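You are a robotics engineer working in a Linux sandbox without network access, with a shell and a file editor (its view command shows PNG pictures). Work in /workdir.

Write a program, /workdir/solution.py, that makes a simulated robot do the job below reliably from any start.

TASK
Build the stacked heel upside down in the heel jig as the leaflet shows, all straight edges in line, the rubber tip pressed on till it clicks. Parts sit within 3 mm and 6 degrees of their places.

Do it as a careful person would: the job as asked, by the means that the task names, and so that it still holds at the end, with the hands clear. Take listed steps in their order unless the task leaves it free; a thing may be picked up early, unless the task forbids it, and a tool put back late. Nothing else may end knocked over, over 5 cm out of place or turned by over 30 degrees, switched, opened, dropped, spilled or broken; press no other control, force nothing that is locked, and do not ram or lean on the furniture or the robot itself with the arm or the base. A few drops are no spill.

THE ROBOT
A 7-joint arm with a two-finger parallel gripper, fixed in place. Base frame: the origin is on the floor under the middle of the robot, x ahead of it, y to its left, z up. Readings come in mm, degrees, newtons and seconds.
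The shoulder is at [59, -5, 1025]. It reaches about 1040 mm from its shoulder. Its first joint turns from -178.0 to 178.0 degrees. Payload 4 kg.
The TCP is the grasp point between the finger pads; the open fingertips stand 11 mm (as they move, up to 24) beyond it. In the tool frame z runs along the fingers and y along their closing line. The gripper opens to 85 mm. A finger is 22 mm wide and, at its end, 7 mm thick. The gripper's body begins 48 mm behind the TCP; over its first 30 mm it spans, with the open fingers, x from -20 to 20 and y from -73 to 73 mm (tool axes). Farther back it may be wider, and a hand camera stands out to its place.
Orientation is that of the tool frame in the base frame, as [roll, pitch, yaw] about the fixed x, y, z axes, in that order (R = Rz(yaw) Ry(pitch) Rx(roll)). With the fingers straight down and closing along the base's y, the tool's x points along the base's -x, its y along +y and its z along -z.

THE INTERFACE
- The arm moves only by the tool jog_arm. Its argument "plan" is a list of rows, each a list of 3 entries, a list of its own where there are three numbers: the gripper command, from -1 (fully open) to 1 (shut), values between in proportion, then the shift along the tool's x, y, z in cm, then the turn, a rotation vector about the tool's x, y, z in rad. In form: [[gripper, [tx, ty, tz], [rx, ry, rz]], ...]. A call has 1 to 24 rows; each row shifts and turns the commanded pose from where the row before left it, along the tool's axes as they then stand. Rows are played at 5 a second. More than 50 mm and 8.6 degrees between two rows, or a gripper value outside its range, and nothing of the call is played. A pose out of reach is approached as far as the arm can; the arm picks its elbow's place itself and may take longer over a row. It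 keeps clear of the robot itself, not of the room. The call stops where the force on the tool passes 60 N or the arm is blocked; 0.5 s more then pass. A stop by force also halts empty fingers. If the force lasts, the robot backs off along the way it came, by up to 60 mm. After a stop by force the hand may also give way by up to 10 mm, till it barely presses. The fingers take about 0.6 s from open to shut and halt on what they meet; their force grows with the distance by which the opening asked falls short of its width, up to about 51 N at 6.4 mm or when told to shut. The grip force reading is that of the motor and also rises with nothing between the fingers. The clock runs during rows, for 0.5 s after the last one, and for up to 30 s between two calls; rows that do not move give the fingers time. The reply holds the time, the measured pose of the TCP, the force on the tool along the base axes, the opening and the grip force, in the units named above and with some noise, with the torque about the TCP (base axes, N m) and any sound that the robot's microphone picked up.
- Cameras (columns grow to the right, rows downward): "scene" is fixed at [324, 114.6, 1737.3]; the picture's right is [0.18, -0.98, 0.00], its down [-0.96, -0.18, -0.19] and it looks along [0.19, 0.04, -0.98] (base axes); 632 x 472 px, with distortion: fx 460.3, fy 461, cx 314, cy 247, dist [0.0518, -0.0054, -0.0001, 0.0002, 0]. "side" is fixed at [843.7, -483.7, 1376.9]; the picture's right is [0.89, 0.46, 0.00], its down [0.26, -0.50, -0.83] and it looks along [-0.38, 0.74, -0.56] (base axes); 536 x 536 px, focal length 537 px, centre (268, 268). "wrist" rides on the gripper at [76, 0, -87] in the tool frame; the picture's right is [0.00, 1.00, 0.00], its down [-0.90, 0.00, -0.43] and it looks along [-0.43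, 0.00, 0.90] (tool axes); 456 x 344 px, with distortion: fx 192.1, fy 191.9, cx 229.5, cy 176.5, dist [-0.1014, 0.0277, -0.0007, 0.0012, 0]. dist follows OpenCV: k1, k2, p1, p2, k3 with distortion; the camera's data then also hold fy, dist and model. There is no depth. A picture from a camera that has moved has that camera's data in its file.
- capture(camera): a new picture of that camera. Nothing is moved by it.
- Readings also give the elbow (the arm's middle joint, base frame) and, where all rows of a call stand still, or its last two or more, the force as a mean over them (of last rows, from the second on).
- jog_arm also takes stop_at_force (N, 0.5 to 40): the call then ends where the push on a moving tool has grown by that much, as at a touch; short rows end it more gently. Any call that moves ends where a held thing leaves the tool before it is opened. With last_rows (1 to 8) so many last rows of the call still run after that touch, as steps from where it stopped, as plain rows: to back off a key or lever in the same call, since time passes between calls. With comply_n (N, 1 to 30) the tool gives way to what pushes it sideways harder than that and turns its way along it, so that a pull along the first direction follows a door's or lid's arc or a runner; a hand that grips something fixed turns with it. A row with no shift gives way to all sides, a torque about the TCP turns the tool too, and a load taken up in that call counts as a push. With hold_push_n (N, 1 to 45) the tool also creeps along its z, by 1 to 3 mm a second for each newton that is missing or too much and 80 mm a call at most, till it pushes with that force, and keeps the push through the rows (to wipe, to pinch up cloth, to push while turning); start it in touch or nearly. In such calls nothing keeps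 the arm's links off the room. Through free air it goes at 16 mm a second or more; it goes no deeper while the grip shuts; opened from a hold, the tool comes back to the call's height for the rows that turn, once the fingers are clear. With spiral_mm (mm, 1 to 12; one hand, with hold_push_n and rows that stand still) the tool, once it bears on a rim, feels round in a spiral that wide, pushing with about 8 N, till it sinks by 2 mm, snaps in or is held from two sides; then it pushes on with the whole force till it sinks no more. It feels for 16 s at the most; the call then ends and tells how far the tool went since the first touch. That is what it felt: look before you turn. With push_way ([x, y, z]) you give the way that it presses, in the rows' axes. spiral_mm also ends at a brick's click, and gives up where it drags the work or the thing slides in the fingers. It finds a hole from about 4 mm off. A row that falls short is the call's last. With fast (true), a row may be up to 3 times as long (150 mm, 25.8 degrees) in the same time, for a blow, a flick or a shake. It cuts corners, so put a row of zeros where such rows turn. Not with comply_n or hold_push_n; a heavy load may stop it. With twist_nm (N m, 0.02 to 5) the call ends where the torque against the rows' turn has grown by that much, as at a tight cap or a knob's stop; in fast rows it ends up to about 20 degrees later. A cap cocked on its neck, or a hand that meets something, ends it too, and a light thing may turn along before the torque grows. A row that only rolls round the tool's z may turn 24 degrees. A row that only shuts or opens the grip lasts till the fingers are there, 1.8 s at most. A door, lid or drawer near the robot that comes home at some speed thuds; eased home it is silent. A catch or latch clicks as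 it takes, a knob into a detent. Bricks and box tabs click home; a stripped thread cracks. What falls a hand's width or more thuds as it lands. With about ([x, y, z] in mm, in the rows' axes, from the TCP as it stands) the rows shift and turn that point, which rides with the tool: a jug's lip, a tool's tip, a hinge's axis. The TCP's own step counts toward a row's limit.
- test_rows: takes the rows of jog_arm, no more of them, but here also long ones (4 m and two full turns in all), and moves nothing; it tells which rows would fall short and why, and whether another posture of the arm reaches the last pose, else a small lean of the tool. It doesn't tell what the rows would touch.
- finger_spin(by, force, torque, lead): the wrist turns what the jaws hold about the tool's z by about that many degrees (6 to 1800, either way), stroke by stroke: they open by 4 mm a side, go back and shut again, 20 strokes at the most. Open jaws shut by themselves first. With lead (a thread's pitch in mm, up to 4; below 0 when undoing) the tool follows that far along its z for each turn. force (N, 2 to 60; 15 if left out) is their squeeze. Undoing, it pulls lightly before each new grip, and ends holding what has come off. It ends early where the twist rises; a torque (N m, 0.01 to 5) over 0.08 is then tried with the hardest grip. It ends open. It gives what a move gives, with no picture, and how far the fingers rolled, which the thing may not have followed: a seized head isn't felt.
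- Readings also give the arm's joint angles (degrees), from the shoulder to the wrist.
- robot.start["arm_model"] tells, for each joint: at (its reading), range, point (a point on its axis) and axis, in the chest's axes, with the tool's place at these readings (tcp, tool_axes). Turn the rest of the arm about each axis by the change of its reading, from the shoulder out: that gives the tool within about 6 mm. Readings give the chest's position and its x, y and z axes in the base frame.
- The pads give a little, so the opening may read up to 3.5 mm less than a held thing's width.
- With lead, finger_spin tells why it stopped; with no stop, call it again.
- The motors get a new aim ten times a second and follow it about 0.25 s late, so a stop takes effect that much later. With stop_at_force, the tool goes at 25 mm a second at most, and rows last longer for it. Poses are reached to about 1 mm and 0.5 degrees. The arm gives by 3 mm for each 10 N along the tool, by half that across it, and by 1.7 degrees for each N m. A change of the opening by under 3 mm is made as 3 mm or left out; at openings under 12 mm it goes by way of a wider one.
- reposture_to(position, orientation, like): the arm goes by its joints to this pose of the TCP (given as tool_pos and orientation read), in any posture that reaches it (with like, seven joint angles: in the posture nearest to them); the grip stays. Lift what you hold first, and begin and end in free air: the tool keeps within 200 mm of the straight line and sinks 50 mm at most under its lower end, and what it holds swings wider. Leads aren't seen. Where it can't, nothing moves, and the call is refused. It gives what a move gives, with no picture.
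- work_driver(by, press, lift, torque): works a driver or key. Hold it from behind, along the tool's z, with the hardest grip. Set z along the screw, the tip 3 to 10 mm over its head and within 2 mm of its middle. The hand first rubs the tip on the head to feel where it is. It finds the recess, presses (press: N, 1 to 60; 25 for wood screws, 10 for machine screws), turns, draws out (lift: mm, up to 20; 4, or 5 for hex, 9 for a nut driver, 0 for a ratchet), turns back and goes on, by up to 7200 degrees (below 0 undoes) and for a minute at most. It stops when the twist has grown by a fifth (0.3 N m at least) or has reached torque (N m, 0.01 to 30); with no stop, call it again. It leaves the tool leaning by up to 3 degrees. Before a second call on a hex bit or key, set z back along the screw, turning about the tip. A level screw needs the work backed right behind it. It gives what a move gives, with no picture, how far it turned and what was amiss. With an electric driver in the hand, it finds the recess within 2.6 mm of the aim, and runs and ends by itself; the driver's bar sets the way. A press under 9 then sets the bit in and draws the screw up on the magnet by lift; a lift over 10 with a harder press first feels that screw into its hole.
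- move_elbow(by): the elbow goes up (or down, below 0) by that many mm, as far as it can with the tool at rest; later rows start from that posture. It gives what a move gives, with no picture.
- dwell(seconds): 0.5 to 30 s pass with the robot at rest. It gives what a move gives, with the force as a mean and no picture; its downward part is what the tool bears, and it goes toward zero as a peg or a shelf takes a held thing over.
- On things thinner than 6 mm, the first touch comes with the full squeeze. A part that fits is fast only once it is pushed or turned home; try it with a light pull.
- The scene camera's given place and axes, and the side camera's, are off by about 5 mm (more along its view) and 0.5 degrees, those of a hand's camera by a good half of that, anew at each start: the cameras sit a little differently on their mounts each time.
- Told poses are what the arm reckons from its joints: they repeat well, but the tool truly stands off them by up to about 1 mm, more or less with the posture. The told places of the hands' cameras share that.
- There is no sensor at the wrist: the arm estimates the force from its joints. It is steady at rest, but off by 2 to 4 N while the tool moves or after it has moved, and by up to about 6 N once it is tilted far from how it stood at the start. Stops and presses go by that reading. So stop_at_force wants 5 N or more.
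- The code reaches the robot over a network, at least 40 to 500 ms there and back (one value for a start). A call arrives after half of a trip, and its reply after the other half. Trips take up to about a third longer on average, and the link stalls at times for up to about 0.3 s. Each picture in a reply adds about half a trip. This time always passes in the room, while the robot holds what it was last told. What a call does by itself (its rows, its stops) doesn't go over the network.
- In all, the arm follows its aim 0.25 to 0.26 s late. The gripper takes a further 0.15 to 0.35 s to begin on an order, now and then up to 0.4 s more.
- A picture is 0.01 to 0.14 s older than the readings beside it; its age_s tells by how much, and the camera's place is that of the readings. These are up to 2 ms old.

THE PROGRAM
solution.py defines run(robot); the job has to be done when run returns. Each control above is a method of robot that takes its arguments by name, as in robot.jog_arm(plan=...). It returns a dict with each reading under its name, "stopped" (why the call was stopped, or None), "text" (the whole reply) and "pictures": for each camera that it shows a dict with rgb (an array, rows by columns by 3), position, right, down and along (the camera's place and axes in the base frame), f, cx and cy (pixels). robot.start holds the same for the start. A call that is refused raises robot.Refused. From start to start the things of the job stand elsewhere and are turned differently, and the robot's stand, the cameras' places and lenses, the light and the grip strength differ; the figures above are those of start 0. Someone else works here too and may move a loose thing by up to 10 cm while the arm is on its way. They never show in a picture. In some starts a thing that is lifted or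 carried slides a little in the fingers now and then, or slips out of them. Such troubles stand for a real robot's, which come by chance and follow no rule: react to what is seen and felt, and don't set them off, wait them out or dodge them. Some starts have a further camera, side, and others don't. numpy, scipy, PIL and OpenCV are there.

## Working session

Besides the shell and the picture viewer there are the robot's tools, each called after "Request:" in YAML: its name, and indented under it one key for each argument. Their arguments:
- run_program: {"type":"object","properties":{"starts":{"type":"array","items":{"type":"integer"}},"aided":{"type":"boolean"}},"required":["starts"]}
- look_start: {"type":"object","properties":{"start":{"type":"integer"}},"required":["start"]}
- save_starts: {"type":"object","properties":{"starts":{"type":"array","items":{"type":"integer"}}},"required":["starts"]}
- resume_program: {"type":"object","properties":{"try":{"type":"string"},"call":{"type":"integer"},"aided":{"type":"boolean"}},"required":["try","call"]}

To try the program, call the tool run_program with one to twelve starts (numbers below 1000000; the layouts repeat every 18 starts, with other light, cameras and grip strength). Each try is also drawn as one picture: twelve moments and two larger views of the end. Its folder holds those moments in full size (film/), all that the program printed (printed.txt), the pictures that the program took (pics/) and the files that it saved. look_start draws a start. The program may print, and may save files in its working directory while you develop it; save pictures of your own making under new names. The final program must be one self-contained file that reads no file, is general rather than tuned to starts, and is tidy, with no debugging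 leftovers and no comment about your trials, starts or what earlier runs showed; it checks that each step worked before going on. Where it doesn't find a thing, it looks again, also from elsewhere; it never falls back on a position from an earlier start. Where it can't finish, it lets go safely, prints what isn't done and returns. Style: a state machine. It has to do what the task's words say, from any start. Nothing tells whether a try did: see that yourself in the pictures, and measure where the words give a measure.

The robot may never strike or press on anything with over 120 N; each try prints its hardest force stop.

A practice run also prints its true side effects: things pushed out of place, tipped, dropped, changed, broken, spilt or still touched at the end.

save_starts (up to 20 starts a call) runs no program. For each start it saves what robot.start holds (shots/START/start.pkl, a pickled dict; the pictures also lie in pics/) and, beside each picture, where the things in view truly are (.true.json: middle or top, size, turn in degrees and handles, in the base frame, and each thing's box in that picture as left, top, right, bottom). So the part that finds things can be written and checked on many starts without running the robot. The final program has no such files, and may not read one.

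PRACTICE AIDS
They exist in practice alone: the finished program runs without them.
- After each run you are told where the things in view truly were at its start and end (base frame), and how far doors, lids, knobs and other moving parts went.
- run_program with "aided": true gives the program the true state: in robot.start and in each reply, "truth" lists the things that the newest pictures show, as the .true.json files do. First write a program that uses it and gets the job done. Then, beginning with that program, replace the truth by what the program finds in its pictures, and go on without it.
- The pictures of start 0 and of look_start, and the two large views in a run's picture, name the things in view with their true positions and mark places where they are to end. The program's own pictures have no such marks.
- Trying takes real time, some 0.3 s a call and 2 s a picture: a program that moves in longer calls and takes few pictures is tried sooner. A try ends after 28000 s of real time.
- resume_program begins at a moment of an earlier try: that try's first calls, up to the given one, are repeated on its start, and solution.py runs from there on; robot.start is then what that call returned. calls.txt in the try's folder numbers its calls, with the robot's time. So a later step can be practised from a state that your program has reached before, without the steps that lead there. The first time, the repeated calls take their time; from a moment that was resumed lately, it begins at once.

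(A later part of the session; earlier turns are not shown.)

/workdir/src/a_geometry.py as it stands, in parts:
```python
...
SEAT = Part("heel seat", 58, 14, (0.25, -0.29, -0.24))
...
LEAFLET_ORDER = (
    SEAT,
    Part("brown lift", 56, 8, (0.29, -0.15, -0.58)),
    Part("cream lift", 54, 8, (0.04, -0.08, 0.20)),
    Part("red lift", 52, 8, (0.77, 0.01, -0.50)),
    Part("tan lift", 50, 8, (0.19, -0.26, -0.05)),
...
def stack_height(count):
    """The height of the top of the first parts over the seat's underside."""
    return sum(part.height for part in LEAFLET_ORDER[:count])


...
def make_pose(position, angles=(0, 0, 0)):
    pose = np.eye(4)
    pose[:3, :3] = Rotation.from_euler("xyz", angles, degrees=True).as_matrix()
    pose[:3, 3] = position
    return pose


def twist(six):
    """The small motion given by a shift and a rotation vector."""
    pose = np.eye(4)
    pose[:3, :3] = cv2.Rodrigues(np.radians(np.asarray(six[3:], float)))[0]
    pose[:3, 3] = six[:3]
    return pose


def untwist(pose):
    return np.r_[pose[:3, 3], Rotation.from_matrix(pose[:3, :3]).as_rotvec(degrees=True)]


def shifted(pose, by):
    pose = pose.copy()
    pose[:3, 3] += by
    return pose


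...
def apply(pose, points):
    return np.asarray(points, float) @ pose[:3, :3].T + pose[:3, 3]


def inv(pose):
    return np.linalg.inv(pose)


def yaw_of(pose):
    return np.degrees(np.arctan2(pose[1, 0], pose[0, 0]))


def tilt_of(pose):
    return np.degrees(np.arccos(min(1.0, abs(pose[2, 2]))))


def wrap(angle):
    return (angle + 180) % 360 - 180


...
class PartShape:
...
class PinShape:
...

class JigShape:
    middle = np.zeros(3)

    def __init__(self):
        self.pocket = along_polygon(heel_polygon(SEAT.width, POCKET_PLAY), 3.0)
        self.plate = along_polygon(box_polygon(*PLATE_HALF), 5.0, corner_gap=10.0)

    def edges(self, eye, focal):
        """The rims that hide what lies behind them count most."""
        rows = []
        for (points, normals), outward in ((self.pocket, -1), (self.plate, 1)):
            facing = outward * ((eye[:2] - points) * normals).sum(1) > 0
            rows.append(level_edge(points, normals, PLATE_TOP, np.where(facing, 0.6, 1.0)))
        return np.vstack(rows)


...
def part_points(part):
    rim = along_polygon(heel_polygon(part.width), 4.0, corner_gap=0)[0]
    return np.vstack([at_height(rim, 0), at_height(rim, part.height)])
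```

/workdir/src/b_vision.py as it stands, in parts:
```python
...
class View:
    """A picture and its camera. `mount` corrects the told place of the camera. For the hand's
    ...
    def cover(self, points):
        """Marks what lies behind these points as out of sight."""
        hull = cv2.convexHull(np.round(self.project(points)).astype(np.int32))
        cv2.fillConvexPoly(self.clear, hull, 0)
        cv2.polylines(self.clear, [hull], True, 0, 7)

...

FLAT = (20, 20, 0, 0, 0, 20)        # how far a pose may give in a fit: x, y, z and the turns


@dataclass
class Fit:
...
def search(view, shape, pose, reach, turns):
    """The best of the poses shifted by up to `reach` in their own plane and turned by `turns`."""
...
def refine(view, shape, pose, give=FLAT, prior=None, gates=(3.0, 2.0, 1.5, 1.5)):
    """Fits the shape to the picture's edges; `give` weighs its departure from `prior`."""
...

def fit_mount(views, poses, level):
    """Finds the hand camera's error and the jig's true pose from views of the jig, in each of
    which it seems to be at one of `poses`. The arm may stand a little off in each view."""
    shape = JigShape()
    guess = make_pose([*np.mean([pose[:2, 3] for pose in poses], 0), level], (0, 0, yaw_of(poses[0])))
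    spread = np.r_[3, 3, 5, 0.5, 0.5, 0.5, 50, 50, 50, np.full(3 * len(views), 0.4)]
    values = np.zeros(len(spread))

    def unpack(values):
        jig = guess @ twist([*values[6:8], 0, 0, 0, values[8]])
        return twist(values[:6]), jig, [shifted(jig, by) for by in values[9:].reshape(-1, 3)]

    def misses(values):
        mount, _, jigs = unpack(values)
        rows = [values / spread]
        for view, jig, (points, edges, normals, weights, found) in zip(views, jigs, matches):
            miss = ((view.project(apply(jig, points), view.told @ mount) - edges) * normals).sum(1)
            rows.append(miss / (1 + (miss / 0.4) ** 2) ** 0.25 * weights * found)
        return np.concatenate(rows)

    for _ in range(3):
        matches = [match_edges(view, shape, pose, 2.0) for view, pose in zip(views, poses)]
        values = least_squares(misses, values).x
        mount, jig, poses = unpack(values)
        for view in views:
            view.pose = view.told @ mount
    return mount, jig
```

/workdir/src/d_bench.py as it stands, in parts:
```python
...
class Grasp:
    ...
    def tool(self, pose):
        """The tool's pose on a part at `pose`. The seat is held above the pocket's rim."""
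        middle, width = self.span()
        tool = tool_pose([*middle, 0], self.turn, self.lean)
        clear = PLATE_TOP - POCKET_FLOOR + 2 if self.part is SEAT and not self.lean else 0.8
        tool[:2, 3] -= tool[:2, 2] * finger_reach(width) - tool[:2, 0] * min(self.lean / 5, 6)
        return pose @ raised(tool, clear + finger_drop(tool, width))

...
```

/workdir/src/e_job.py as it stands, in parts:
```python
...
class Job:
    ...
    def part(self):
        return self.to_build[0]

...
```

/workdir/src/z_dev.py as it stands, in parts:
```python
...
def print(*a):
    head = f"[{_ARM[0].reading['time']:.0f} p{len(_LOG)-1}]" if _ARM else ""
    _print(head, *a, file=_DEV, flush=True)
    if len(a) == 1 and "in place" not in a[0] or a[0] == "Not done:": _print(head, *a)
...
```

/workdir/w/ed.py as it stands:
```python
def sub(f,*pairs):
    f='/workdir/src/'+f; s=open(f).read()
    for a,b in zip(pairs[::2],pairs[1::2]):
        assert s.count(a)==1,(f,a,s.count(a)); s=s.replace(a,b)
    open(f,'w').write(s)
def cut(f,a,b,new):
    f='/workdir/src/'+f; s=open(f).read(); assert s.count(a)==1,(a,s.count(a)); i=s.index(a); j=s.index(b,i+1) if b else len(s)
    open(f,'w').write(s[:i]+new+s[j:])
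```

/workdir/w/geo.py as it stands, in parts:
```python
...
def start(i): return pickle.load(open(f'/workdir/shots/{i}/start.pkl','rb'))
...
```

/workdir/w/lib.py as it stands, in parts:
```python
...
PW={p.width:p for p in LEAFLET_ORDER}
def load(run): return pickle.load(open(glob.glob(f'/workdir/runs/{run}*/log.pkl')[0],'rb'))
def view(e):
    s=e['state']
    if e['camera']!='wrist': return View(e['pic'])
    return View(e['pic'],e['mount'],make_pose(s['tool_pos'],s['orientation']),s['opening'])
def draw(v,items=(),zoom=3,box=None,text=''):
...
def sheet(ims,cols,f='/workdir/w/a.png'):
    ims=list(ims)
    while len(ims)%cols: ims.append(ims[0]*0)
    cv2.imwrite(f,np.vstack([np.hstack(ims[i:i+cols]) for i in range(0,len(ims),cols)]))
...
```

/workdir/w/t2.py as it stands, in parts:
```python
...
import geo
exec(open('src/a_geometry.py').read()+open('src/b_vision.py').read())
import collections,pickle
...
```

```bash
cd /workdir && grep -E "p(3[3-9]|40|41|6[2-5]|7[0-5])\]" runs/015_start1/dev.txt | cut -c1-150; echo; grep -E "p(19|2[0-4]|4[56]|5[2-7])\]" runs/015_start14/dev.txt | cut -c1-150; echo;  grep -E "p(49|5[0-3])\]" runs/015_start0/dev.txt | cut -c1-150; grep mount runs/015_*/dev.txt
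```

```text
[274 p33] grasp 0 8 12 False
[280 p33] ground True 0.11
[282 p34] pre [-0.53  0.38 -0.32  0.11  0.   -0.04]
[286 p35] shut 53.9 54.0 [ 0.08  0.17  0.    0.    0.   -0.02] 0.95
[302 p36] grasp 90 0 12 True
[308 p36] ground True 0.35
[310 p37] pre [-0.04  0.24 -0.34  0.2  -0.2   0.2 ]
[315 p38] shut 51.9 52.0 [-0.87  0.06  0.    0.    0.    0.01] 0.92
[323 p39] held [-0.09  2.42  0.76] 0.58 free [-0.05  2.82 -1.41  4.18 -0.13 -1.08] 0.92
[323 p39] top [ 0.68 -0.16  0.15] 0.9 [ 0.08 -0.11  0.07] 1.1 cream lift
[323 p39] pins [0.59 0.12 0.42] 0.7 [0.77 0.25 0.38]
[326 p40] held [ 0.11  2.13 -0.74] 0.86 free [ 0.08  2.22 -0.04  1.38  0.36 -0.37] 0.91
[326 p40] line [-0.05  1.74  0.51 -0.04  0.33 -0.54]
[328 p41] held [-0.05  0.06  0.05] 0.88 free [-0.11  0.28  0.21  1.58  0.51  0.23] 0.91
[328 p41] line [-0.21  0.86 -0.41  0.21 -0.32 -0.5 ]
[333 p41] entry [0. 0.] False [ 0.12  0.52 56.74  0.06  0.12 -0.01] [-0.5, 0.1, 3.7]
[467 p62] held [-0.01 -0.01  0.03] 0.89 free [-0.08  0.22  0.22  1.36  0.44  0.2 ] 0.9
[467 p62] line [-0.1  -0.05  0.1   0.12 -0.13 -0.21]
[471 p62] entry [-1.41 -1.41] False [-1.47 -1.13 56.75  0.17 -0.28  0.3 ] [-0.8, -0.4, 2.4]
[474 p63] held [-0.04  0.    0.05] 0.9 free [-0.1   0.22  0.22  1.36  0.4   0.25] 0.91
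[474 p63] line [ 0.61  0.62  0.47  0.13 -0.12  0.34]
[478 p63] entry [-0. -2.] False [-0.33 -1.92 54.65  0.35  0.33 -0.19] [-0.6, 0.9, 0.8]
[481 p63] down [-0.03 -1.47 29.25  0.26  0.12 -0.18] home 30 [-1.1, 0.1, 4.2]
[488 p64] top [-0.06  0.67 -0.1 ] 0.71 [ 0.66  0.   -0.54] 0.8 red lift
[488 p64] pins [0.24 1.38 0.68] 0.85 [0.25 1.4  0.67]
[488 p64] The red lift is in place.
[494 p65] grasp 90 0 12 True
[500 p65] ground True 0.28
[528 p70] top [ 0.25  0.97 -0.17] 0.77 [ 0.2  -0.28 -0.2 ] 0.6 tan lift
[528 p70] pins [0.14 1.62 0.62] 0.89 [0.15 1.61 0.61]
[528 p70] The tan lift is in place.
[535 p71] grasp 90 0 12 True
[542 p71] ground True -0.04
[544 p72] pre [-0.48  0.02 -0.37  0.    0.   -0.3 ]
[548 p73] shut 48.0 48.0 [-0.48 -0.18  0.    0.    0.   -0.28] 0.95
[556 p74] held [ 0.07  0.05 -0.12] 0.92 free [ 0.07 -0.23 -0.44  0.62  0.11 -0.1 ] 0.92
[556 p74] top [ 0.46 -0.06 -0.12] 0.9 [ 0.21 -0.28 -0.28] 0.9 tan lift
[556 p74] pins [0.07 1.7  0.5 ] 0.81 [0.09 1.69 0.52]
[559 p75] held [-0.    0.04  0.11] 0.93 free [-0.04 -0.43 -0.66  0.51  0.1   0.18] 0.95
[559 p75] line [ 0.78 -0.49  0.42 -0.2   0.22  0.24]
[563 p75] entry [0. 0.] True [-0.07  0.7  57.97  0.24 -0.05 -0.22] [-0.7, 0.5, 0.8]

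[164 p19] top [0.   0.85 0.57] 0.97 [ 0.24 -0.09 -0.57] 1.1 brown lift
[164 p19] pins [ 0.06  1.83 -0.08] 0.89 [ 0.06  1.77 -0.07]
[164 p19] The brown lift is in place.
[176 p20] grasp 90 0 12 True
[183 p20] ground True 0.17
[185 p21] pre [-0.11 -0.   -0.44 -0.   -0.3   0.3 ]
[191 p22] shut 54.0 54.0 [-0.2  -0.07  0.    0.    0.    0.49] 0.83
[200 p23] held [ 0.02  0.14 -0.09] 0.94 free [ 0.02 -0.28 -0.64  0.21 -0.02 -0.08] 0.93
[200 p23] top [0.11 0.33 0.51] 0.97 [ 0.24 -0.1  -0.61] 1.0 brown lift
[200 p23] pins [ 0.01  1.72 -0.16] 0.78 [ 0.02  1.73 -0.14]
[204 p24] held [-0.05 -0.08  0.31] 0.93 free [-0.11 -0.48 -0.61 -0.36  0.61  0.11] 0.92
[204 p24] line [-0.34 -0.51  0.21 -0.1  -0.01  0.19]
[210 p24] entry [0. 0.] True [ 0.58 -0.15 57.7  -0.08 -0.01  0.16] [-1.5, 1.3, 3.8]
[376 p45] held [-0.01  0.05 -0.32] 0.65 free [-0.02 -0.09 -0.6   1.43  0.07 -0.76] 0.91
[376 p45] line [-0.11  0.12 -0.14  0.01 -0.06 -0.46]
[382 p45] entry [-1.41 -1.41] False [-1.41 -1.62 54.7   0.12 -0.11 -0.47] [0.4, -1.6, 1.0]
[385 p45] down [-0.86 -1.33 21.8  -0.07  0.1  -0.07] home 22 [0.9, 0.4, 8.1]
[392 p46] top [-1.31 -0.74 -0.21] 0.88 [ 0.08 -0.11  0.1 ] 1.2 cream lift
[392 p46] pins [-1.89  1.82 -0.31] 0.63 [-1.22  1.8  -0.27]
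[392 p46] The cream lift is in place.
[440 p52] top [ 0.78  2.48 -1.32] 0.68 [ 0.64  0.02 -0.53] 1.0 red lift
[440 p52] pins [-0.9   1.54 -0.21] 0.78 [-1.01  1.5  -0.21]
[440 p52] The red lift is in place.
[448 p53] grasp 90 0 12 True
[455 p53] ground True 0.2
[457 p54] pre [-0.07 -0.16 -0.84 -0.    0.2  -0.63]
[463 p55] shut 50.0 50.0 [ 0.66 -0.52  0.    0.    0.    0.15] 0.84
[471 p56] held [ 0.02 -1.19 -1.61] 0.31 free [ 0.15  3.04 -0.99  3.6  -0.09  0.41] 0.89
[471 p56] top [-0.1   0.17 -0.12] 0.84 [ 0.66  0.02 -0.59] 0.9 red lift
[471 p56] pins [-1.19  1.37 -0.15] 0.78 [-1.16  1.4  -0.17]
[476 p57] held [-0.1   0.08  0.01] 0.9 free [-0.09  0.34  0.33  0.39 -0.13  0.13] 0.9
[476 p57] line [-0.08  0.06 -0.19 -0.07  0.05 -0.01]
[480 p57] entry [0. 0.] True [ 0.09  0.4  57.15  0.02  0.07  0.01] [-1.5, 1.4, 3.5]

[357 p49] pre [ 0.09 -0.37 -0.74 -0.1   0.    0.4 ]
[361 p50] shut 43.5 46.0 [ 0.78 -0.18  0.    0.    0.   -5.32] 0.62
[367 p51] held [ 0.16 -0.   -0.51] 0.63 free [-0.29 -0.71 -1.78  0.88  1.76  2.99] 0.89
[367 p51] top [ 0.41  0.39 -0.04] 0.92 [-0.16  0.35 -0.63] 0.8 blue lift
[367 p51] pins [ 0.15  1.45 -0.14] 0.89 [ 0.13  1.44 -0.15]
[370 p52] held [0.21 0.25 1.15] 0.77 free [ 0.35  0.93  1.05  0.01 -1.04  1.21] 0.89
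[370 p52] line [ 0.64  1.17  0.27  0.01 -0.01  1.05]
[376 p52] entry [0. 0.] False [ 0.25  0.3  56.45  0.01  0.01  0.56] [-0.9, -0.2, 7.6]
[381 p53] top [0.2  3.68 6.67] 0.54 [ 0.04  0.   -1.12] 0.4 rubber tip
[381 p53] VERIFY: the rubber tip is not on the stack.
runs/015_start0/dev.txt:[53 p7] mount [-0.78 -0.53  4.91 -0.01 -0.03  0.21] [616.1  219.65 739.04] -45.11
runs/015_start1/dev.txt:[51 p7] mount [-1.68 -0.52 -3.88 -0.05  0.02  0.12] [615.1  289.67 739.46] -44.9
runs/015_start14/dev.txt:[61 p7] mount [ 0.98 -0.14  2.49 -0.33  0.26  0.14] [509.04 255.03 739.74] -44.9
runs/015_start7/dev.txt:[56 p7] mount [-2.7   0.32 -1.95 -0.08 -0.5  -0.15] [545.2  218.8  739.54] -45.13
```

```bash
cd /workdir && cat >> w/lib.py <<'EOF'
def views(L):
    W=[e for e in L if e['camera']=='wrist']
    ps=[inv(make_pose(e['state']['tool_pos'],e['state']['orientation']))@View(e['pic']).told for e in W]
    cam=ps[0]@twist(np.mean([untwist(inv(ps[0])@p) for p in ps],0))
    def f(i):
        v=view(L[i])
        if L[i]['camera']=='wrist': v.tool=v.told@inv(cam)
        return v
    return f
def truth(e,w):
    t=[t for t in e['truth'] or [] if 'heel' in t['name'] and t['size'][0]==w]
    return t[0] if t else None
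EOF
cat > w/a.py <<'EOF'
exec(open('w/lib.py').read())
for run in ('015_start0','015_start1','015_start14','013'):
    L=load(run+('/' if run[-1]=='1' else '')[:0]) if run!='015_start1' else pickle.load(open('runs/015_start1/log.pkl','rb')); V=views(L); print(run)
    R=make_pose((0,0,0),(0,0,-45))[:3,:3]
    H={};P={};Y={}
    for i,e in enumerate(L[:-1]):
        if e['tag']=='line_up' and L[i+1]['held'] is not None or e['tag']=='line_up':
            held=L[i+1]['held'] if L[i+1]['held'] is not None else e['held']
            p=LEAFLET_ORDER[e['built']]; t=truth(e,p.width); s=truth(e,58)
            pose=V(i).tool@held
            if t: H.setdefault(p.width,[]).append([*((apply(pose,p.middle+[0,0,29 if p is SEAT else p.height/2])-t['centre'])@R),wrap(yaw_of(pose)-t['yaw']),tilt_of(pose),t['tilt']])
            if s and p is not SEAT: P.setdefault(p.width,[]).append((apply(e['pins'],SEAT.middle+[0,0,29])-s['centre'])@R)
    for w in H: print(' ',w,len(H[w]),'held err',np.mean(H[w],0),'pins err',np.mean(P[w],0) if w in P else '')
EOF
python w/a.py
```

```text
015_start0
  58 1 held err [ 0.05  0.89 -0.99 -0.28  0.6   0.  ] pins err 
  56 1 held err [ 0.18  0.73 -1.33  0.06  0.71  0.  ] pins err [ 0.33  1.29 -0.96]
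  54 1 held err [ 0.85  0.36 -0.63 -0.27  0.    0.  ] pins err [ 0.33  1.4  -0.96]
  52 1 held err [ 0.64  0.75 -0.59 -0.47  0.42  0.  ] pins err [-0.01  1.46 -0.96]
  50 1 held err [ 0.9   1.06  0.4  -0.34  0.    0.  ] pins err [ 0.45  1.04 -0.96]
  48 2 held err [ 0.61  0.74 -0.61 -0.26  0.14  0.  ] pins err [ 0.23  1.58 -0.96]
  46 1 held err [ 0.17 -1.45 -3.15 -2.37  0.75  2.  ] pins err [ 0.47  1.6  -0.96]
015_start1
  58 1 held err [ 0.06  0.09 -0.19 -0.28  0.    0.  ] pins err 
  56 1 held err [ 0.2  -0.39 -0.05 -0.5   0.64  0.  ] pins err [ 0.94 -0.55 -0.54]
  54 1 held err [ 0.19  0.13 -0.01  0.16  0.    0.  ] pins err [ 0.8  -0.36 -0.54]
  52 20 held err [ 0.43 -1.95 -2.47  0.26  0.16  3.  ] pins err [-0.09 -0.05 -0.54]
  50 1 held err [ 0.07 -0.42  0.28 -0.38  0.53  0.  ] pins err [ 0.53  0.32 -0.54]
  48 21 held err [ 0.31 -1.17 -1.2   0.08  0.19  1.  ] pins err [ 0.48  0.57 -0.54]
  46 2 held err [-0.23 -0.16 -0.82  0.17  0.17  0.  ] pins err [ 0.1   0.45 -0.54]
015_start14
  58 1 held err [-0.1   0.61  0.25 -0.01  0.34  0.  ] pins err 
  56 1 held err [-0.08  0.35  0.18 -0.01  0.    0.  ] pins err [ 0.05  0.2  -0.26]
  54 18 held err [-0.17 -0.15 -0.46  0.31  0.42  1.56] pins err [-0.3   0.8  -0.26]
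  52 1 held err [-0.49  0.24 -0.41 -0.39  0.5   0.  ] pins err [-0.73  1.03 -0.26]
  50 9 held err [-0.34 -1.03 -1.68 -0.41  0.48  1.  ] pins err [-0.56  0.9  -0.26]
  48 2 held err [ 0.23  0.14 -0.56  0.14  0.6   0.  ] pins err [-0.29  0.93 -0.26]
  46 1 held err [-0.04 -1.61 -2.35  2.22  0.44  2.  ] pins err [-0.11  0.97 -0.26]
013
  58 1 held err [ 0.6   0.11 -0.37 -0.24  0.    0.  ] pins err 
  56 1 held err [ 0.77  0.31 -0.06  0.15  0.7   0.  ] pins err [ 0.84  1.32 -0.36]
  54 2 held err [0.62 0.33 0.52 0.23 0.55 0.  ] pins err [ 0.98  0.3  -0.36]
  52 1 held err [0.83 0.26 0.28 0.12 0.   0.  ] pins err [-0.06  0.98 -0.36]
  50 2 held err [ 0.23 -0.35 -0.01  0.05  0.    0.  ] pins err [ 0.36  0.4  -0.36]
  48 5 held err [-0.16  0.3   0.33 -0.01  0.    0.  ] pins err [ 0.56  1.01 -0.36]
  46 1 held err [ 0.25 -1.46 -2.19  0.34  0.    2.  ] pins err [ 0.7   0.2  -0.36]
```

```bash
cd /workdir && sed -i "s#def load(run).*#def load(run): return pickle.load(open((glob.glob(f'/workdir/runs/{run}/log.pkl') or glob.glob(f'/workdir/runs/{run}*/log.pkl'))[0],'rb'))#" w/lib.py && cat > w/a.py <<'EOF'
exec(open('w/lib.py').read())
def show(run,w,idx):
    L=load(run); V=views(L); p=PW[w]; print(run,w)
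    for i in idx:
        e=L[i]; t=truth(e,w); v=V(i)
        if not t: continue
        est=apply(L[i+1]['held'] if L[i+1]['held'] is not None else e['held'],p.middle+[0,0,p.height/2])
        print(i,e['tag'],'true in tool',apply(inv(v.tool),t['centre']),'est',est,'tilt',t['tilt'],'tool tilt',round(tilt_of(v.tool),1),'yaw',round(wrap(t['yaw']-yaw_of(v.tool)),1),e['state']['opening'],e['state']['grasp_force'])
show('015_start1',52,[38,39,40,41,42,45,55])
show('015_start1',48,[73,74,75,76,77,78,79,81,84,85,86,90])
show('015_start14',54,[22,23,24,25,27,28,30,33,36,40,45])
show('015_start14',50,[55,56,57,58,60])
show('015_start14',46,[79,80,81])
show('015_start0',46,[50,51,52])
L=load('015_start1');V=views(L)
ims=[]
for i,w in ((38,52),(39,52),(40,52),(73,48),(75,48),(90,48)):
    v=V(i); h=L[i+1]['held']; ims.append(draw(v,[(PartShape(PW[w]),v.tool@h)],4,(165,160,295,270),str(i)))
sheet(ims,3)
EOF
python w/a.py
```

```text
015_start1 52
38 pick true in tool [ 2.12  0.84 17.19] est [ 1.85  0.05 17.33] tilt 0 tool tilt 0.7 yaw -89.9 51.9 50.9
39 place true in tool [ 5.53 -0.24 16.97] est [ 4.37  0.05 18.53] tilt 5 tool tilt 0.8 yaw -91.5 51.9 50.2
40 line_up true in tool [ 8.52 -0.56 15.73] est [ 6.49  0.24 18.37] tilt 3 tool tilt 4.2 yaw -91.9 51.9 49.5
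41 line_up true in tool [ 8.08 -0.4  15.85] est [ 6.56  0.19 18.37] tilt 3 tool tilt 4.0 yaw -91.9 51.9 49.5
42 line_up true in tool [ 7.95 -0.   16.13] est [ 6.51  0.22 18.37] tilt 3 tool tilt 4.2 yaw -92.4 51.9 49.5
45 line_up true in tool [ 8.25 -0.   16.15] est [ 6.56  0.21 18.37] tilt 3 tool tilt 4.1 yaw -92.5 51.9 50.3
55 line_up true in tool [ 8.22 -0.17 15.41] est [ 6.52  0.29 18.37] tilt 3 tool tilt 4.3 yaw -92.0 51.9 50.0
015_start1 48
73 pick true in tool [ 0.44  0.59 17.23] est [-0.02  0.12 17.76] tilt 0 tool tilt 1.0 yaw -90.2 48.0 50.4
74 place true in tool [ 0.39 -0.09 17.89] est [ 0.03  0.19 17.76] tilt 0 tool tilt 0.0 yaw -89.9 48.0 50.9
75 line_up true in tool [ 0.08 -0.11 17.18] est [ 0.07  0.19 17.76] tilt 0 tool tilt 0.4 yaw -89.9 48.0 50.2
76 line_up true in tool [ 0.4  -0.09 17.68] est [ 0.07  0.15 17.76] tilt 0 tool tilt 0.6 yaw -90.4 48.0 50.4
77 place true in tool [ 1.   -0.02 17.87] est [ 0.08  0.23 17.76] tilt 0 tool tilt 0.0 yaw -89.4 48.0 50.5
78 line_up true in tool [ 0.56 -0.75 17.45] est [ 0.05  0.17 17.76] tilt 0 tool tilt 0.5 yaw -89.4 48.0 50.7
79 line_up true in tool [ 0.52 -0.32 18.02] est [ 0.07  0.09 17.76] tilt 0 tool tilt 0.5 yaw -89.9 48.0 50.5
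81 line_up true in tool [ 0.64 -0.66 17.31] est [ 0.11  0.21 17.76] tilt 0 tool tilt 0.0 yaw -89.4 48.0 50.5
84 line_up true in tool [ 3.39 -0.18 17.2 ] est [ 2.09  0.07 17.76] tilt 4 tool tilt 0.6 yaw -89.4 48.0 50.6
85 line_up true in tool [ 3.84 -0.03 16.92] est [ 2.05  0.09 18.8 ] tilt 4 tool tilt 0.6 yaw -89.4 48.0 50.3
86 line_up true in tool [ 3.76 -0.57 16.5 ] est [ 2.02  0.12 18.81] tilt 2 tool tilt 2.5 yaw -88.9 48.0 50.5
90 line_up true in tool [ 3.66 -0.13 17.1 ] est [ 2.01  0.1  18.81] tilt 1 tool tilt 3.4 yaw -89.0 48.0 50.7
015_start14 54
22 pick true in tool [ 3.78  0.42 16.88] est [ 2.93 -0.12 16.95] tilt 0 tool tilt 0.0 yaw -89.4 54.0 49.7
23 place true in tool [ 2.68  0.2  17.35] est [ 3.07 -0.1  16.95] tilt 0 tool tilt 0.6 yaw -89.4 54.0 50.8
24 line_up true in tool [ 3.53  0.05 16.41] est [ 2.98 -0.17 16.95] tilt 0 tool tilt 0.4 yaw -89.4 54.0 50.6
25 line_up true in tool [ 2.95 -0.09 16.31] est [ 2.97 -0.15 16.95] tilt 0 tool tilt 0.6 yaw -89.4 54.0 49.9
27 line_up true in tool [ 2.95  0.26 17.01] est [ 2.99 -0.15 16.95] tilt 0 tool tilt 0.8 yaw -89.4 54.0 50.6
28 line_up true in tool [ 2.66  0.23 16.99] est [ 2.98 -0.16 16.95] tilt 0 tool tilt 0.6 yaw -89.4 54.0 50.7
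30 line_up true in tool [ 5.5   0.38 16.36] est [ 4.99 -0.16 16.95] tilt 2 tool tilt 0.0 yaw -88.0 54.0 50.3
33 line_up true in tool [ 5.46 -0.   16.69] est [ 5.04 -0.14 16.95] tilt 2 tool tilt 0.3 yaw -88.0 54.0 50.1
36 line_up true in tool [ 5.49  0.28 16.32] est [ 5.   -0.18 16.95] tilt 2 tool tilt 0.0 yaw -88.0 54.0 49.8
40 line_up true in tool [ 4.98 -0.06 16.66] est [ 5.04 -0.14 16.95] tilt 2 tool tilt 0.0 yaw -88.5 54.0 49.9
45 line_up true in tool [ 5.    0.23 16.07] est [ 5.04 -0.13 16.95] tilt 2 tool tilt 0.5 yaw -88.5 54.0 49.9
015_start14 50
55 pick true in tool [ 1.7  -0.54 17.41] est [ 0.66 -0.15 17.45] tilt 0 tool tilt 0.3 yaw -89.6 50.0 50.3
56 place true in tool [ 4.73  0.54 16.21] est [ 3.44 -0.05 18.33] tilt 5 tool tilt 0.2 yaw -88.3 50.0 50.7
57 line_up true in tool [ 5.03  0.24 16.31] est [ 3.52 -0.15 18.33] tilt 1 tool tilt 3.5 yaw -88.8 50.0 50.3
58 line_up true in tool [ 4.63  0.53 16.63] est [ 3.5  -0.15 18.33] tilt 1 tool tilt 3.5 yaw -88.8 50.0 50.5
60 line_up true in tool [ 4.61 -0.32 16.7 ] est [ 3.48 -0.17 18.33] tilt 1 tool tilt 3.4 yaw -88.3 50.0 50.4
015_start14 46
79 pick true in tool [-0.09 -0.29 17.48] est [-0.75 -0.12 17.54] tilt 0 tool tilt 0.5 yaw -90.2 43.7 49.5
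80 place true in tool [-0.14 -0.08 18.06] est [-1.65  0.19 19.62] tilt 0 tool tilt 0.8 yaw -90.2 43.7 50.3
81 line_up true in tool [-0.11  0.12 17.22] est [-1.65  0.19 19.62] tilt 2 tool tilt 2.4 yaw -90.4 46.0 51.0
015_start0 46
50 pick true in tool [ 0.67  0.04 16.56] est [-0.58  0.03 17.36] tilt 0 tool tilt 0.5 yaw -90.9 43.5 50.5
51 place true in tool [-0.68 -0.73 16.3 ] est [-1.34 -0.18 19.14] tilt 0 tool tilt 0.6 yaw -90.5 43.5 50.1
52 line_up true in tool [ 0.06 -0.19 15.96] est [-1.34 -0.18 19.14] tilt 2 tool tilt 2.3 yaw -90.4 46.1 50.8
```

View /workdir/w/a.png

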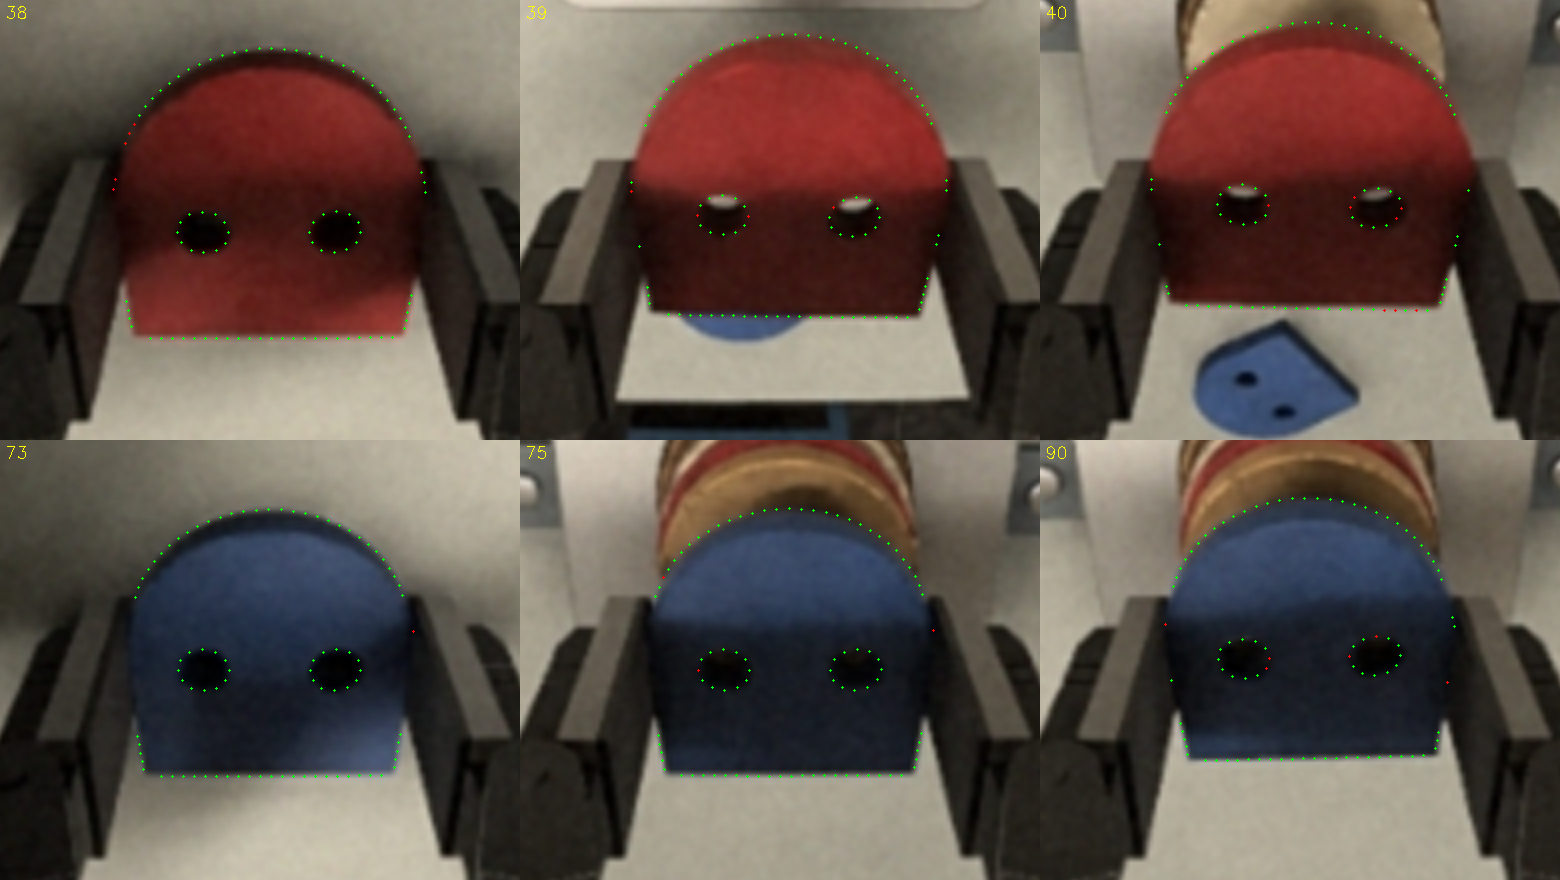

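```bash
cd /workdir && cat > w/x.py <<'EOF'
exec(open('w/ed.py').read())
sub('a_geometry.py','''class JigShape:
''','''class HeldShape:
    """A part at the pose `gripped` in the tool frame, so that it slides along the tool's axes."""

    def __init__(self, part, gripped):
        self.shape, self.gripped = PartShape(part), gripped
        self.middle = apply(gripped, part.middle)

    def edges(self, eye, focal):
        rows = self.shape.edges(apply(inv(self.gripped), eye), focal)
        return np.c_[apply(self.gripped, rows[:, :3]), rows[:, 3:6] @ self.gripped[:3, :3].T, rows[:, 6]]


class JigShape:
''')
sub('b_vision.py','''def fit_mount(''','''def fit_held(view, part, gripped, last):
    """The pose in the tool frame of a part that was at `gripped` and may have slid to `last` or on.

    A part slides along the pads and pivots between them, but keeps its depth there. Its apparent
    size depends on the light, so the fit is moved along the line of sight to that depth.
    """
    pads = make_pose([0, 0, apply(gripped, (0, 0, part.height / 2))[2]])
    shape, prior = HeldShape(part, inv(pads) @ gripped), view.tool @ pads
    guess = view.tool @ last @ inv(gripped) @ pads
    fit = refine(view, shape, guess, SLIDE, prior)
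    if fit.support < 0.8:
        other = refine(view, shape, search(view, shape, guess, 12, (-8, -4, 0, 4, 8)), SLIDE, prior)
        fit = max(fit, other, key=lambda each: each.support)
    slid = inv(prior) @ fit.pose
    sight = apply(slid, shape.middle) - apply(inv(prior), view.eye)
    slid = shifted(slid, -sight * (slid[:3, 3] @ slid[:3, 2]) / (sight @ slid[:3, 2]))
    return Fit(pads @ slid @ shape.gripped, fit.support)


def fit_mount(''','''FLAT = (20, 20, 0, 0, 0, 20)        # how far a pose may give in a fit: x, y, z and the turns
''','''FLAT = (20, 20, 0, 0, 0, 20)        # how far a pose may give in a fit: x, y, z and the turns
SLIDE = (10, 2, 2, 0, 4, 4)
''')
EOF
python w/x.py; cat > w/a.py <<'EOF'
exec(open('w/lib.py').read())
for run in ('015_start0','015_start1','015_start14','013'):
    L=load(run); V=views(L); print(run)
    H={};P={};last=None
    for i,e in enumerate(L[:-1]):
        if e['camera']!='wrist' or e['built']>6: continue
        p=LEAFLET_ORDER[e['built']]
        if e['tag']=='pick' and L[i+1]['held'] is not None: g=last=L[i+1]['held']
        if e['tag'] in('line_up','place'):
            v=V(i); f=fit_held(v,p,g,last); last=f.pose; t=truth(e,p.width)
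            pose=v.tool@last
            if t: H.setdefault((p.width,e['tag'][:2]),[]).append([*((apply(pose,p.middle+[0,0,29 if p is SEAT else p.height/2])-t['centre'])@v.tool[:3,:3]),wrap(yaw_of(pose)-t['yaw']),tilt_of(pose),t['tilt'],f.support])
            v.cover(apply(pose,part_points(p)))
        elif e['tag']=='verify': v=V(i)
        else: continue
        n=e['built']+(e['tag']=='verify'); s=truth(e,58)
        if e['tag']!='line_up' and 0<n<7 and s:
            prior=e['pins']; sh=PinShape(stack_height(n))
            f=max((refine(v,sh,shifted(prior,(x,y,0)),(2,2,0,0,0,1),prior,(1.5,1.2,1.)) for x in(-.8,0,.8) for y in(-.8,0,.8)),key=lambda f:f.support)
            P.setdefault(n,[]).append([*((apply(f.pose,SEAT.middle+[0,0,29])-s['centre'])@v.tool[:3,:3])[:2],f.support])
    for w in H:
        if w[1]=='li': print(' ',w[0],len(H[w]),'held err',np.mean(H[w],0),'sd',np.std(H[w],0)[:2],'pins',np.mean(P.get((58-w[0])//2,[[0]]),0))
EOF
python w/a.py; python - <<'EOF'
import pickle
for s in range(18): 
    r=pickle.load(open(f'/workdir/shots/{s}/start.pkl','rb')); print(s,r['joint angles'],r['tool_pos'])
EOF
```

```text
015_start0
  58 1 held err [ 0.88  0.09  0.98 -0.21  0.66  0.    0.71] sd [0. 0.] pins [0.]
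  56 1 held err [0.91 0.19 1.38 0.02 0.78 0.   0.87] sd [0. 0.] pins [1.38 0.4  0.67]
  54 1 held err [ 0.51  0.85  0.62 -0.32  0.    0.    0.95] sd [0. 0.] pins [1.4  0.2  0.69]
  52 1 held err [-0.39 -0.59  0.62 -0.4   0.55  0.    0.94] sd [0. 0.] pins [ 0.23 -0.12  0.74]
  50 1 held err [-0.62 -0.95 -0.39 -0.36  0.    0.    0.93] sd [0. 0.] pins [-1.   -0.55  0.74]
  48 2 held err [ 0.86  0.58  0.61 -0.26  0.12  0.    0.95] sd [0.06 0.18] pins [ 0.55 -0.02  0.76]
  46 1 held err [ 0.05  0.3   1.39 -0.89  1.93  2.    0.89] sd [0. 0.] pins [1.51 0.42 0.87]
015_start1
  58 1 held err [ 0.22  0.17  0.19 -0.52  0.    0.    0.8 ] sd [0. 0.] pins [0.]
  56 1 held err [ 0.12  0.49  0.05 -0.4   0.76  0.    0.81] sd [0. 0.] pins [0.83 0.35 0.74]
  54 1 held err [ 0.19 -0.01  0.01  0.48  0.    0.    0.94] sd [0. 0.] pins [0.79 0.33 0.68]
  52 20 held err [-0.76  0.45  0.77  0.65  1.79  3.    0.89] sd [0.26 0.35] pins [ 0.12 -0.23  0.74]
  50 1 held err [-0.38  0.21 -0.29 -0.31  0.77  0.    0.95] sd [0. 0.] pins [0.23 0.5  0.85]
  48 21 held err [-0.66  0.47  0.48  0.14  0.31  1.    0.93] sd [0.32 0.36] pins [0.53 0.44 0.85]
  46 2 held err [-0.62 -0.11  0.84  0.28  1.81  0.    0.88] sd [0.05 0.04] pins [0.44 0.16 0.89]
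015_start14
  58 1 held err [ 0.66 -0.18 -0.25 -0.14  0.38  0.    0.73] sd [0. 0.] pins [0.]
  56 1 held err [ 0.53 -0.19 -0.14 -0.09  0.63  0.    0.93] sd [0. 0.] pins [0.64 0.25 0.52]
  54 18 held err [ 0.22 -0.24  0.35 -0.2   1.48  1.56  0.92] sd [0.28 0.28] pins [ 0.77 -0.27  0.77]
  52 1 held err [ 0.46 -0.71  0.4  -0.19  0.51  0.    0.92] sd [0. 0.] pins [ 0.86 -0.81  0.63]
  50 9 held err [ 0.01 -0.43  0.56 -0.35  0.53  1.    0.89] sd [0.32 0.26] pins [ 1.09 -0.4   0.78]
  48 2 held err [0.36 0.08 0.56 0.21 0.68 0.   0.89] sd [0.02 0.15] pins [ 0.97 -0.24  0.76]
  46 1 held err [ 0.19 -0.37  0.32  0.51  1.71  2.    0.9 ] sd [0. 0.] pins [ 0.88 -0.28  0.87]
013
  58 1 held err [ 0.06  0.75  0.35 -0.31  0.    0.    0.77] sd [0. 0.] pins [0.]
  56 1 held err [0.31 0.73 0.08 0.36 0.78 0.   0.87] sd [0. 0.] pins [0.56 0.55 0.41]
  54 2 held err [ 0.69 -0.33 -0.51  0.05  0.59  0.    0.96] sd [0.01 0.34] pins [1.06 0.32 0.38]
  52 1 held err [ 0.24  0.83 -0.27  0.04  0.33  0.    0.9 ] sd [0. 0.] pins [0.67 0.06 0.39]
  50 2 held err [-0.34  0.35 -0.    0.01  0.    0.    0.94] sd [0.1  0.35] pins [-0.08  0.29  0.5 ]
  48 5 held err [ 0.27 -0.01 -0.33 -0.09  0.22  0.    0.94] sd [0.29 0.4 ] pins [0.26 0.47 0.44]
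  46 1 held err [-0.23  0.49  0.56 -0.09  0.47  2.    0.89] sd [0. 0.] pins [-0.18  0.65  0.56]
0 [-12.3, 28.7, 29.1, 83.8, -14.3, 71.2, -137.0] [480.3, -247.9, 980.3]
1 [14.0, 15.4, 38.8, 93.9, -9.9, 74.2, -153.6] [447.2, -107.3, 1033.4]
2 [47.0, 20.0, -1.7, 80.9, 0.5, 79.0, 131.5] [360.5, 338.8, 1051.4]
3 [34.9, 13.0, -9.4, 103.6, 2.4, 63.6, 134.9] [334.3, 253.5, 985.8]
4 [-30.5, 33.7, -65.4, 80.2, 30.4, 85.1, 146.6] [510.0, 53.7, 1045.1]
5 [76.2, 17.8, 1.2, 78.7, -0.4, 83.5, 104.9] [170.0, 427.2, 1080.3]
6 [43.5, 14.5, -3.2, 83.2, 0.8, 82.3, 133.3] [348.6, 299.7, 1080.4]
7 [118.6, -43.7, 79.3, 89.0, 43.3, 98.1, 144.2] [455.8, -61.0, 1072.4]
8 [-41.4, 38.4, -91.5, 84.3, 38.6, 95.3, 133.8] [457.3, 51.1, 1082.9]
9 [-49.6, 35.6, -93.2, 87.0, 35.7, 94.3, 138.6] [438.3, 20.1, 1088.0]
10 [-19.0, 23.0, -61.7, 85.5, 20.3, 83.6, 136.9] [431.7, 158.0, 1071.8]
11 [68.4, 16.4, 3.7, 79.7, -1.0, 83.9, 115.3] [236.2, 394.4, 1085.4]
12 [120.6, -45.4, 79.3, 91.8, 44.7, 96.3, 140.7] [457.4, -46.5, 1054.8]
13 [35.9, 19.8, -8.3, 87.6, 3.0, 72.9, 135.3] [387.3, 293.5, 1019.0]
14 [37.3, 26.0, -2.4, 71.8, 1.1, 82.2, 140.3] [445.3, 311.3, 1051.1]
15 [55.4, 17.3, 0.1, 91.3, 0.0, 71.3, 124.7] [299.5, 349.3, 1016.9]
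16 [43.3, 27.2, -2.7, 80.4, 1.3, 72.4, 133.9] [406.8, 348.5, 995.2]
17 [-25.5, 23.4, -59.5, 83.3, 20.1, 84.6, 146.2] [459.2, 101.9, 1076.2]
```

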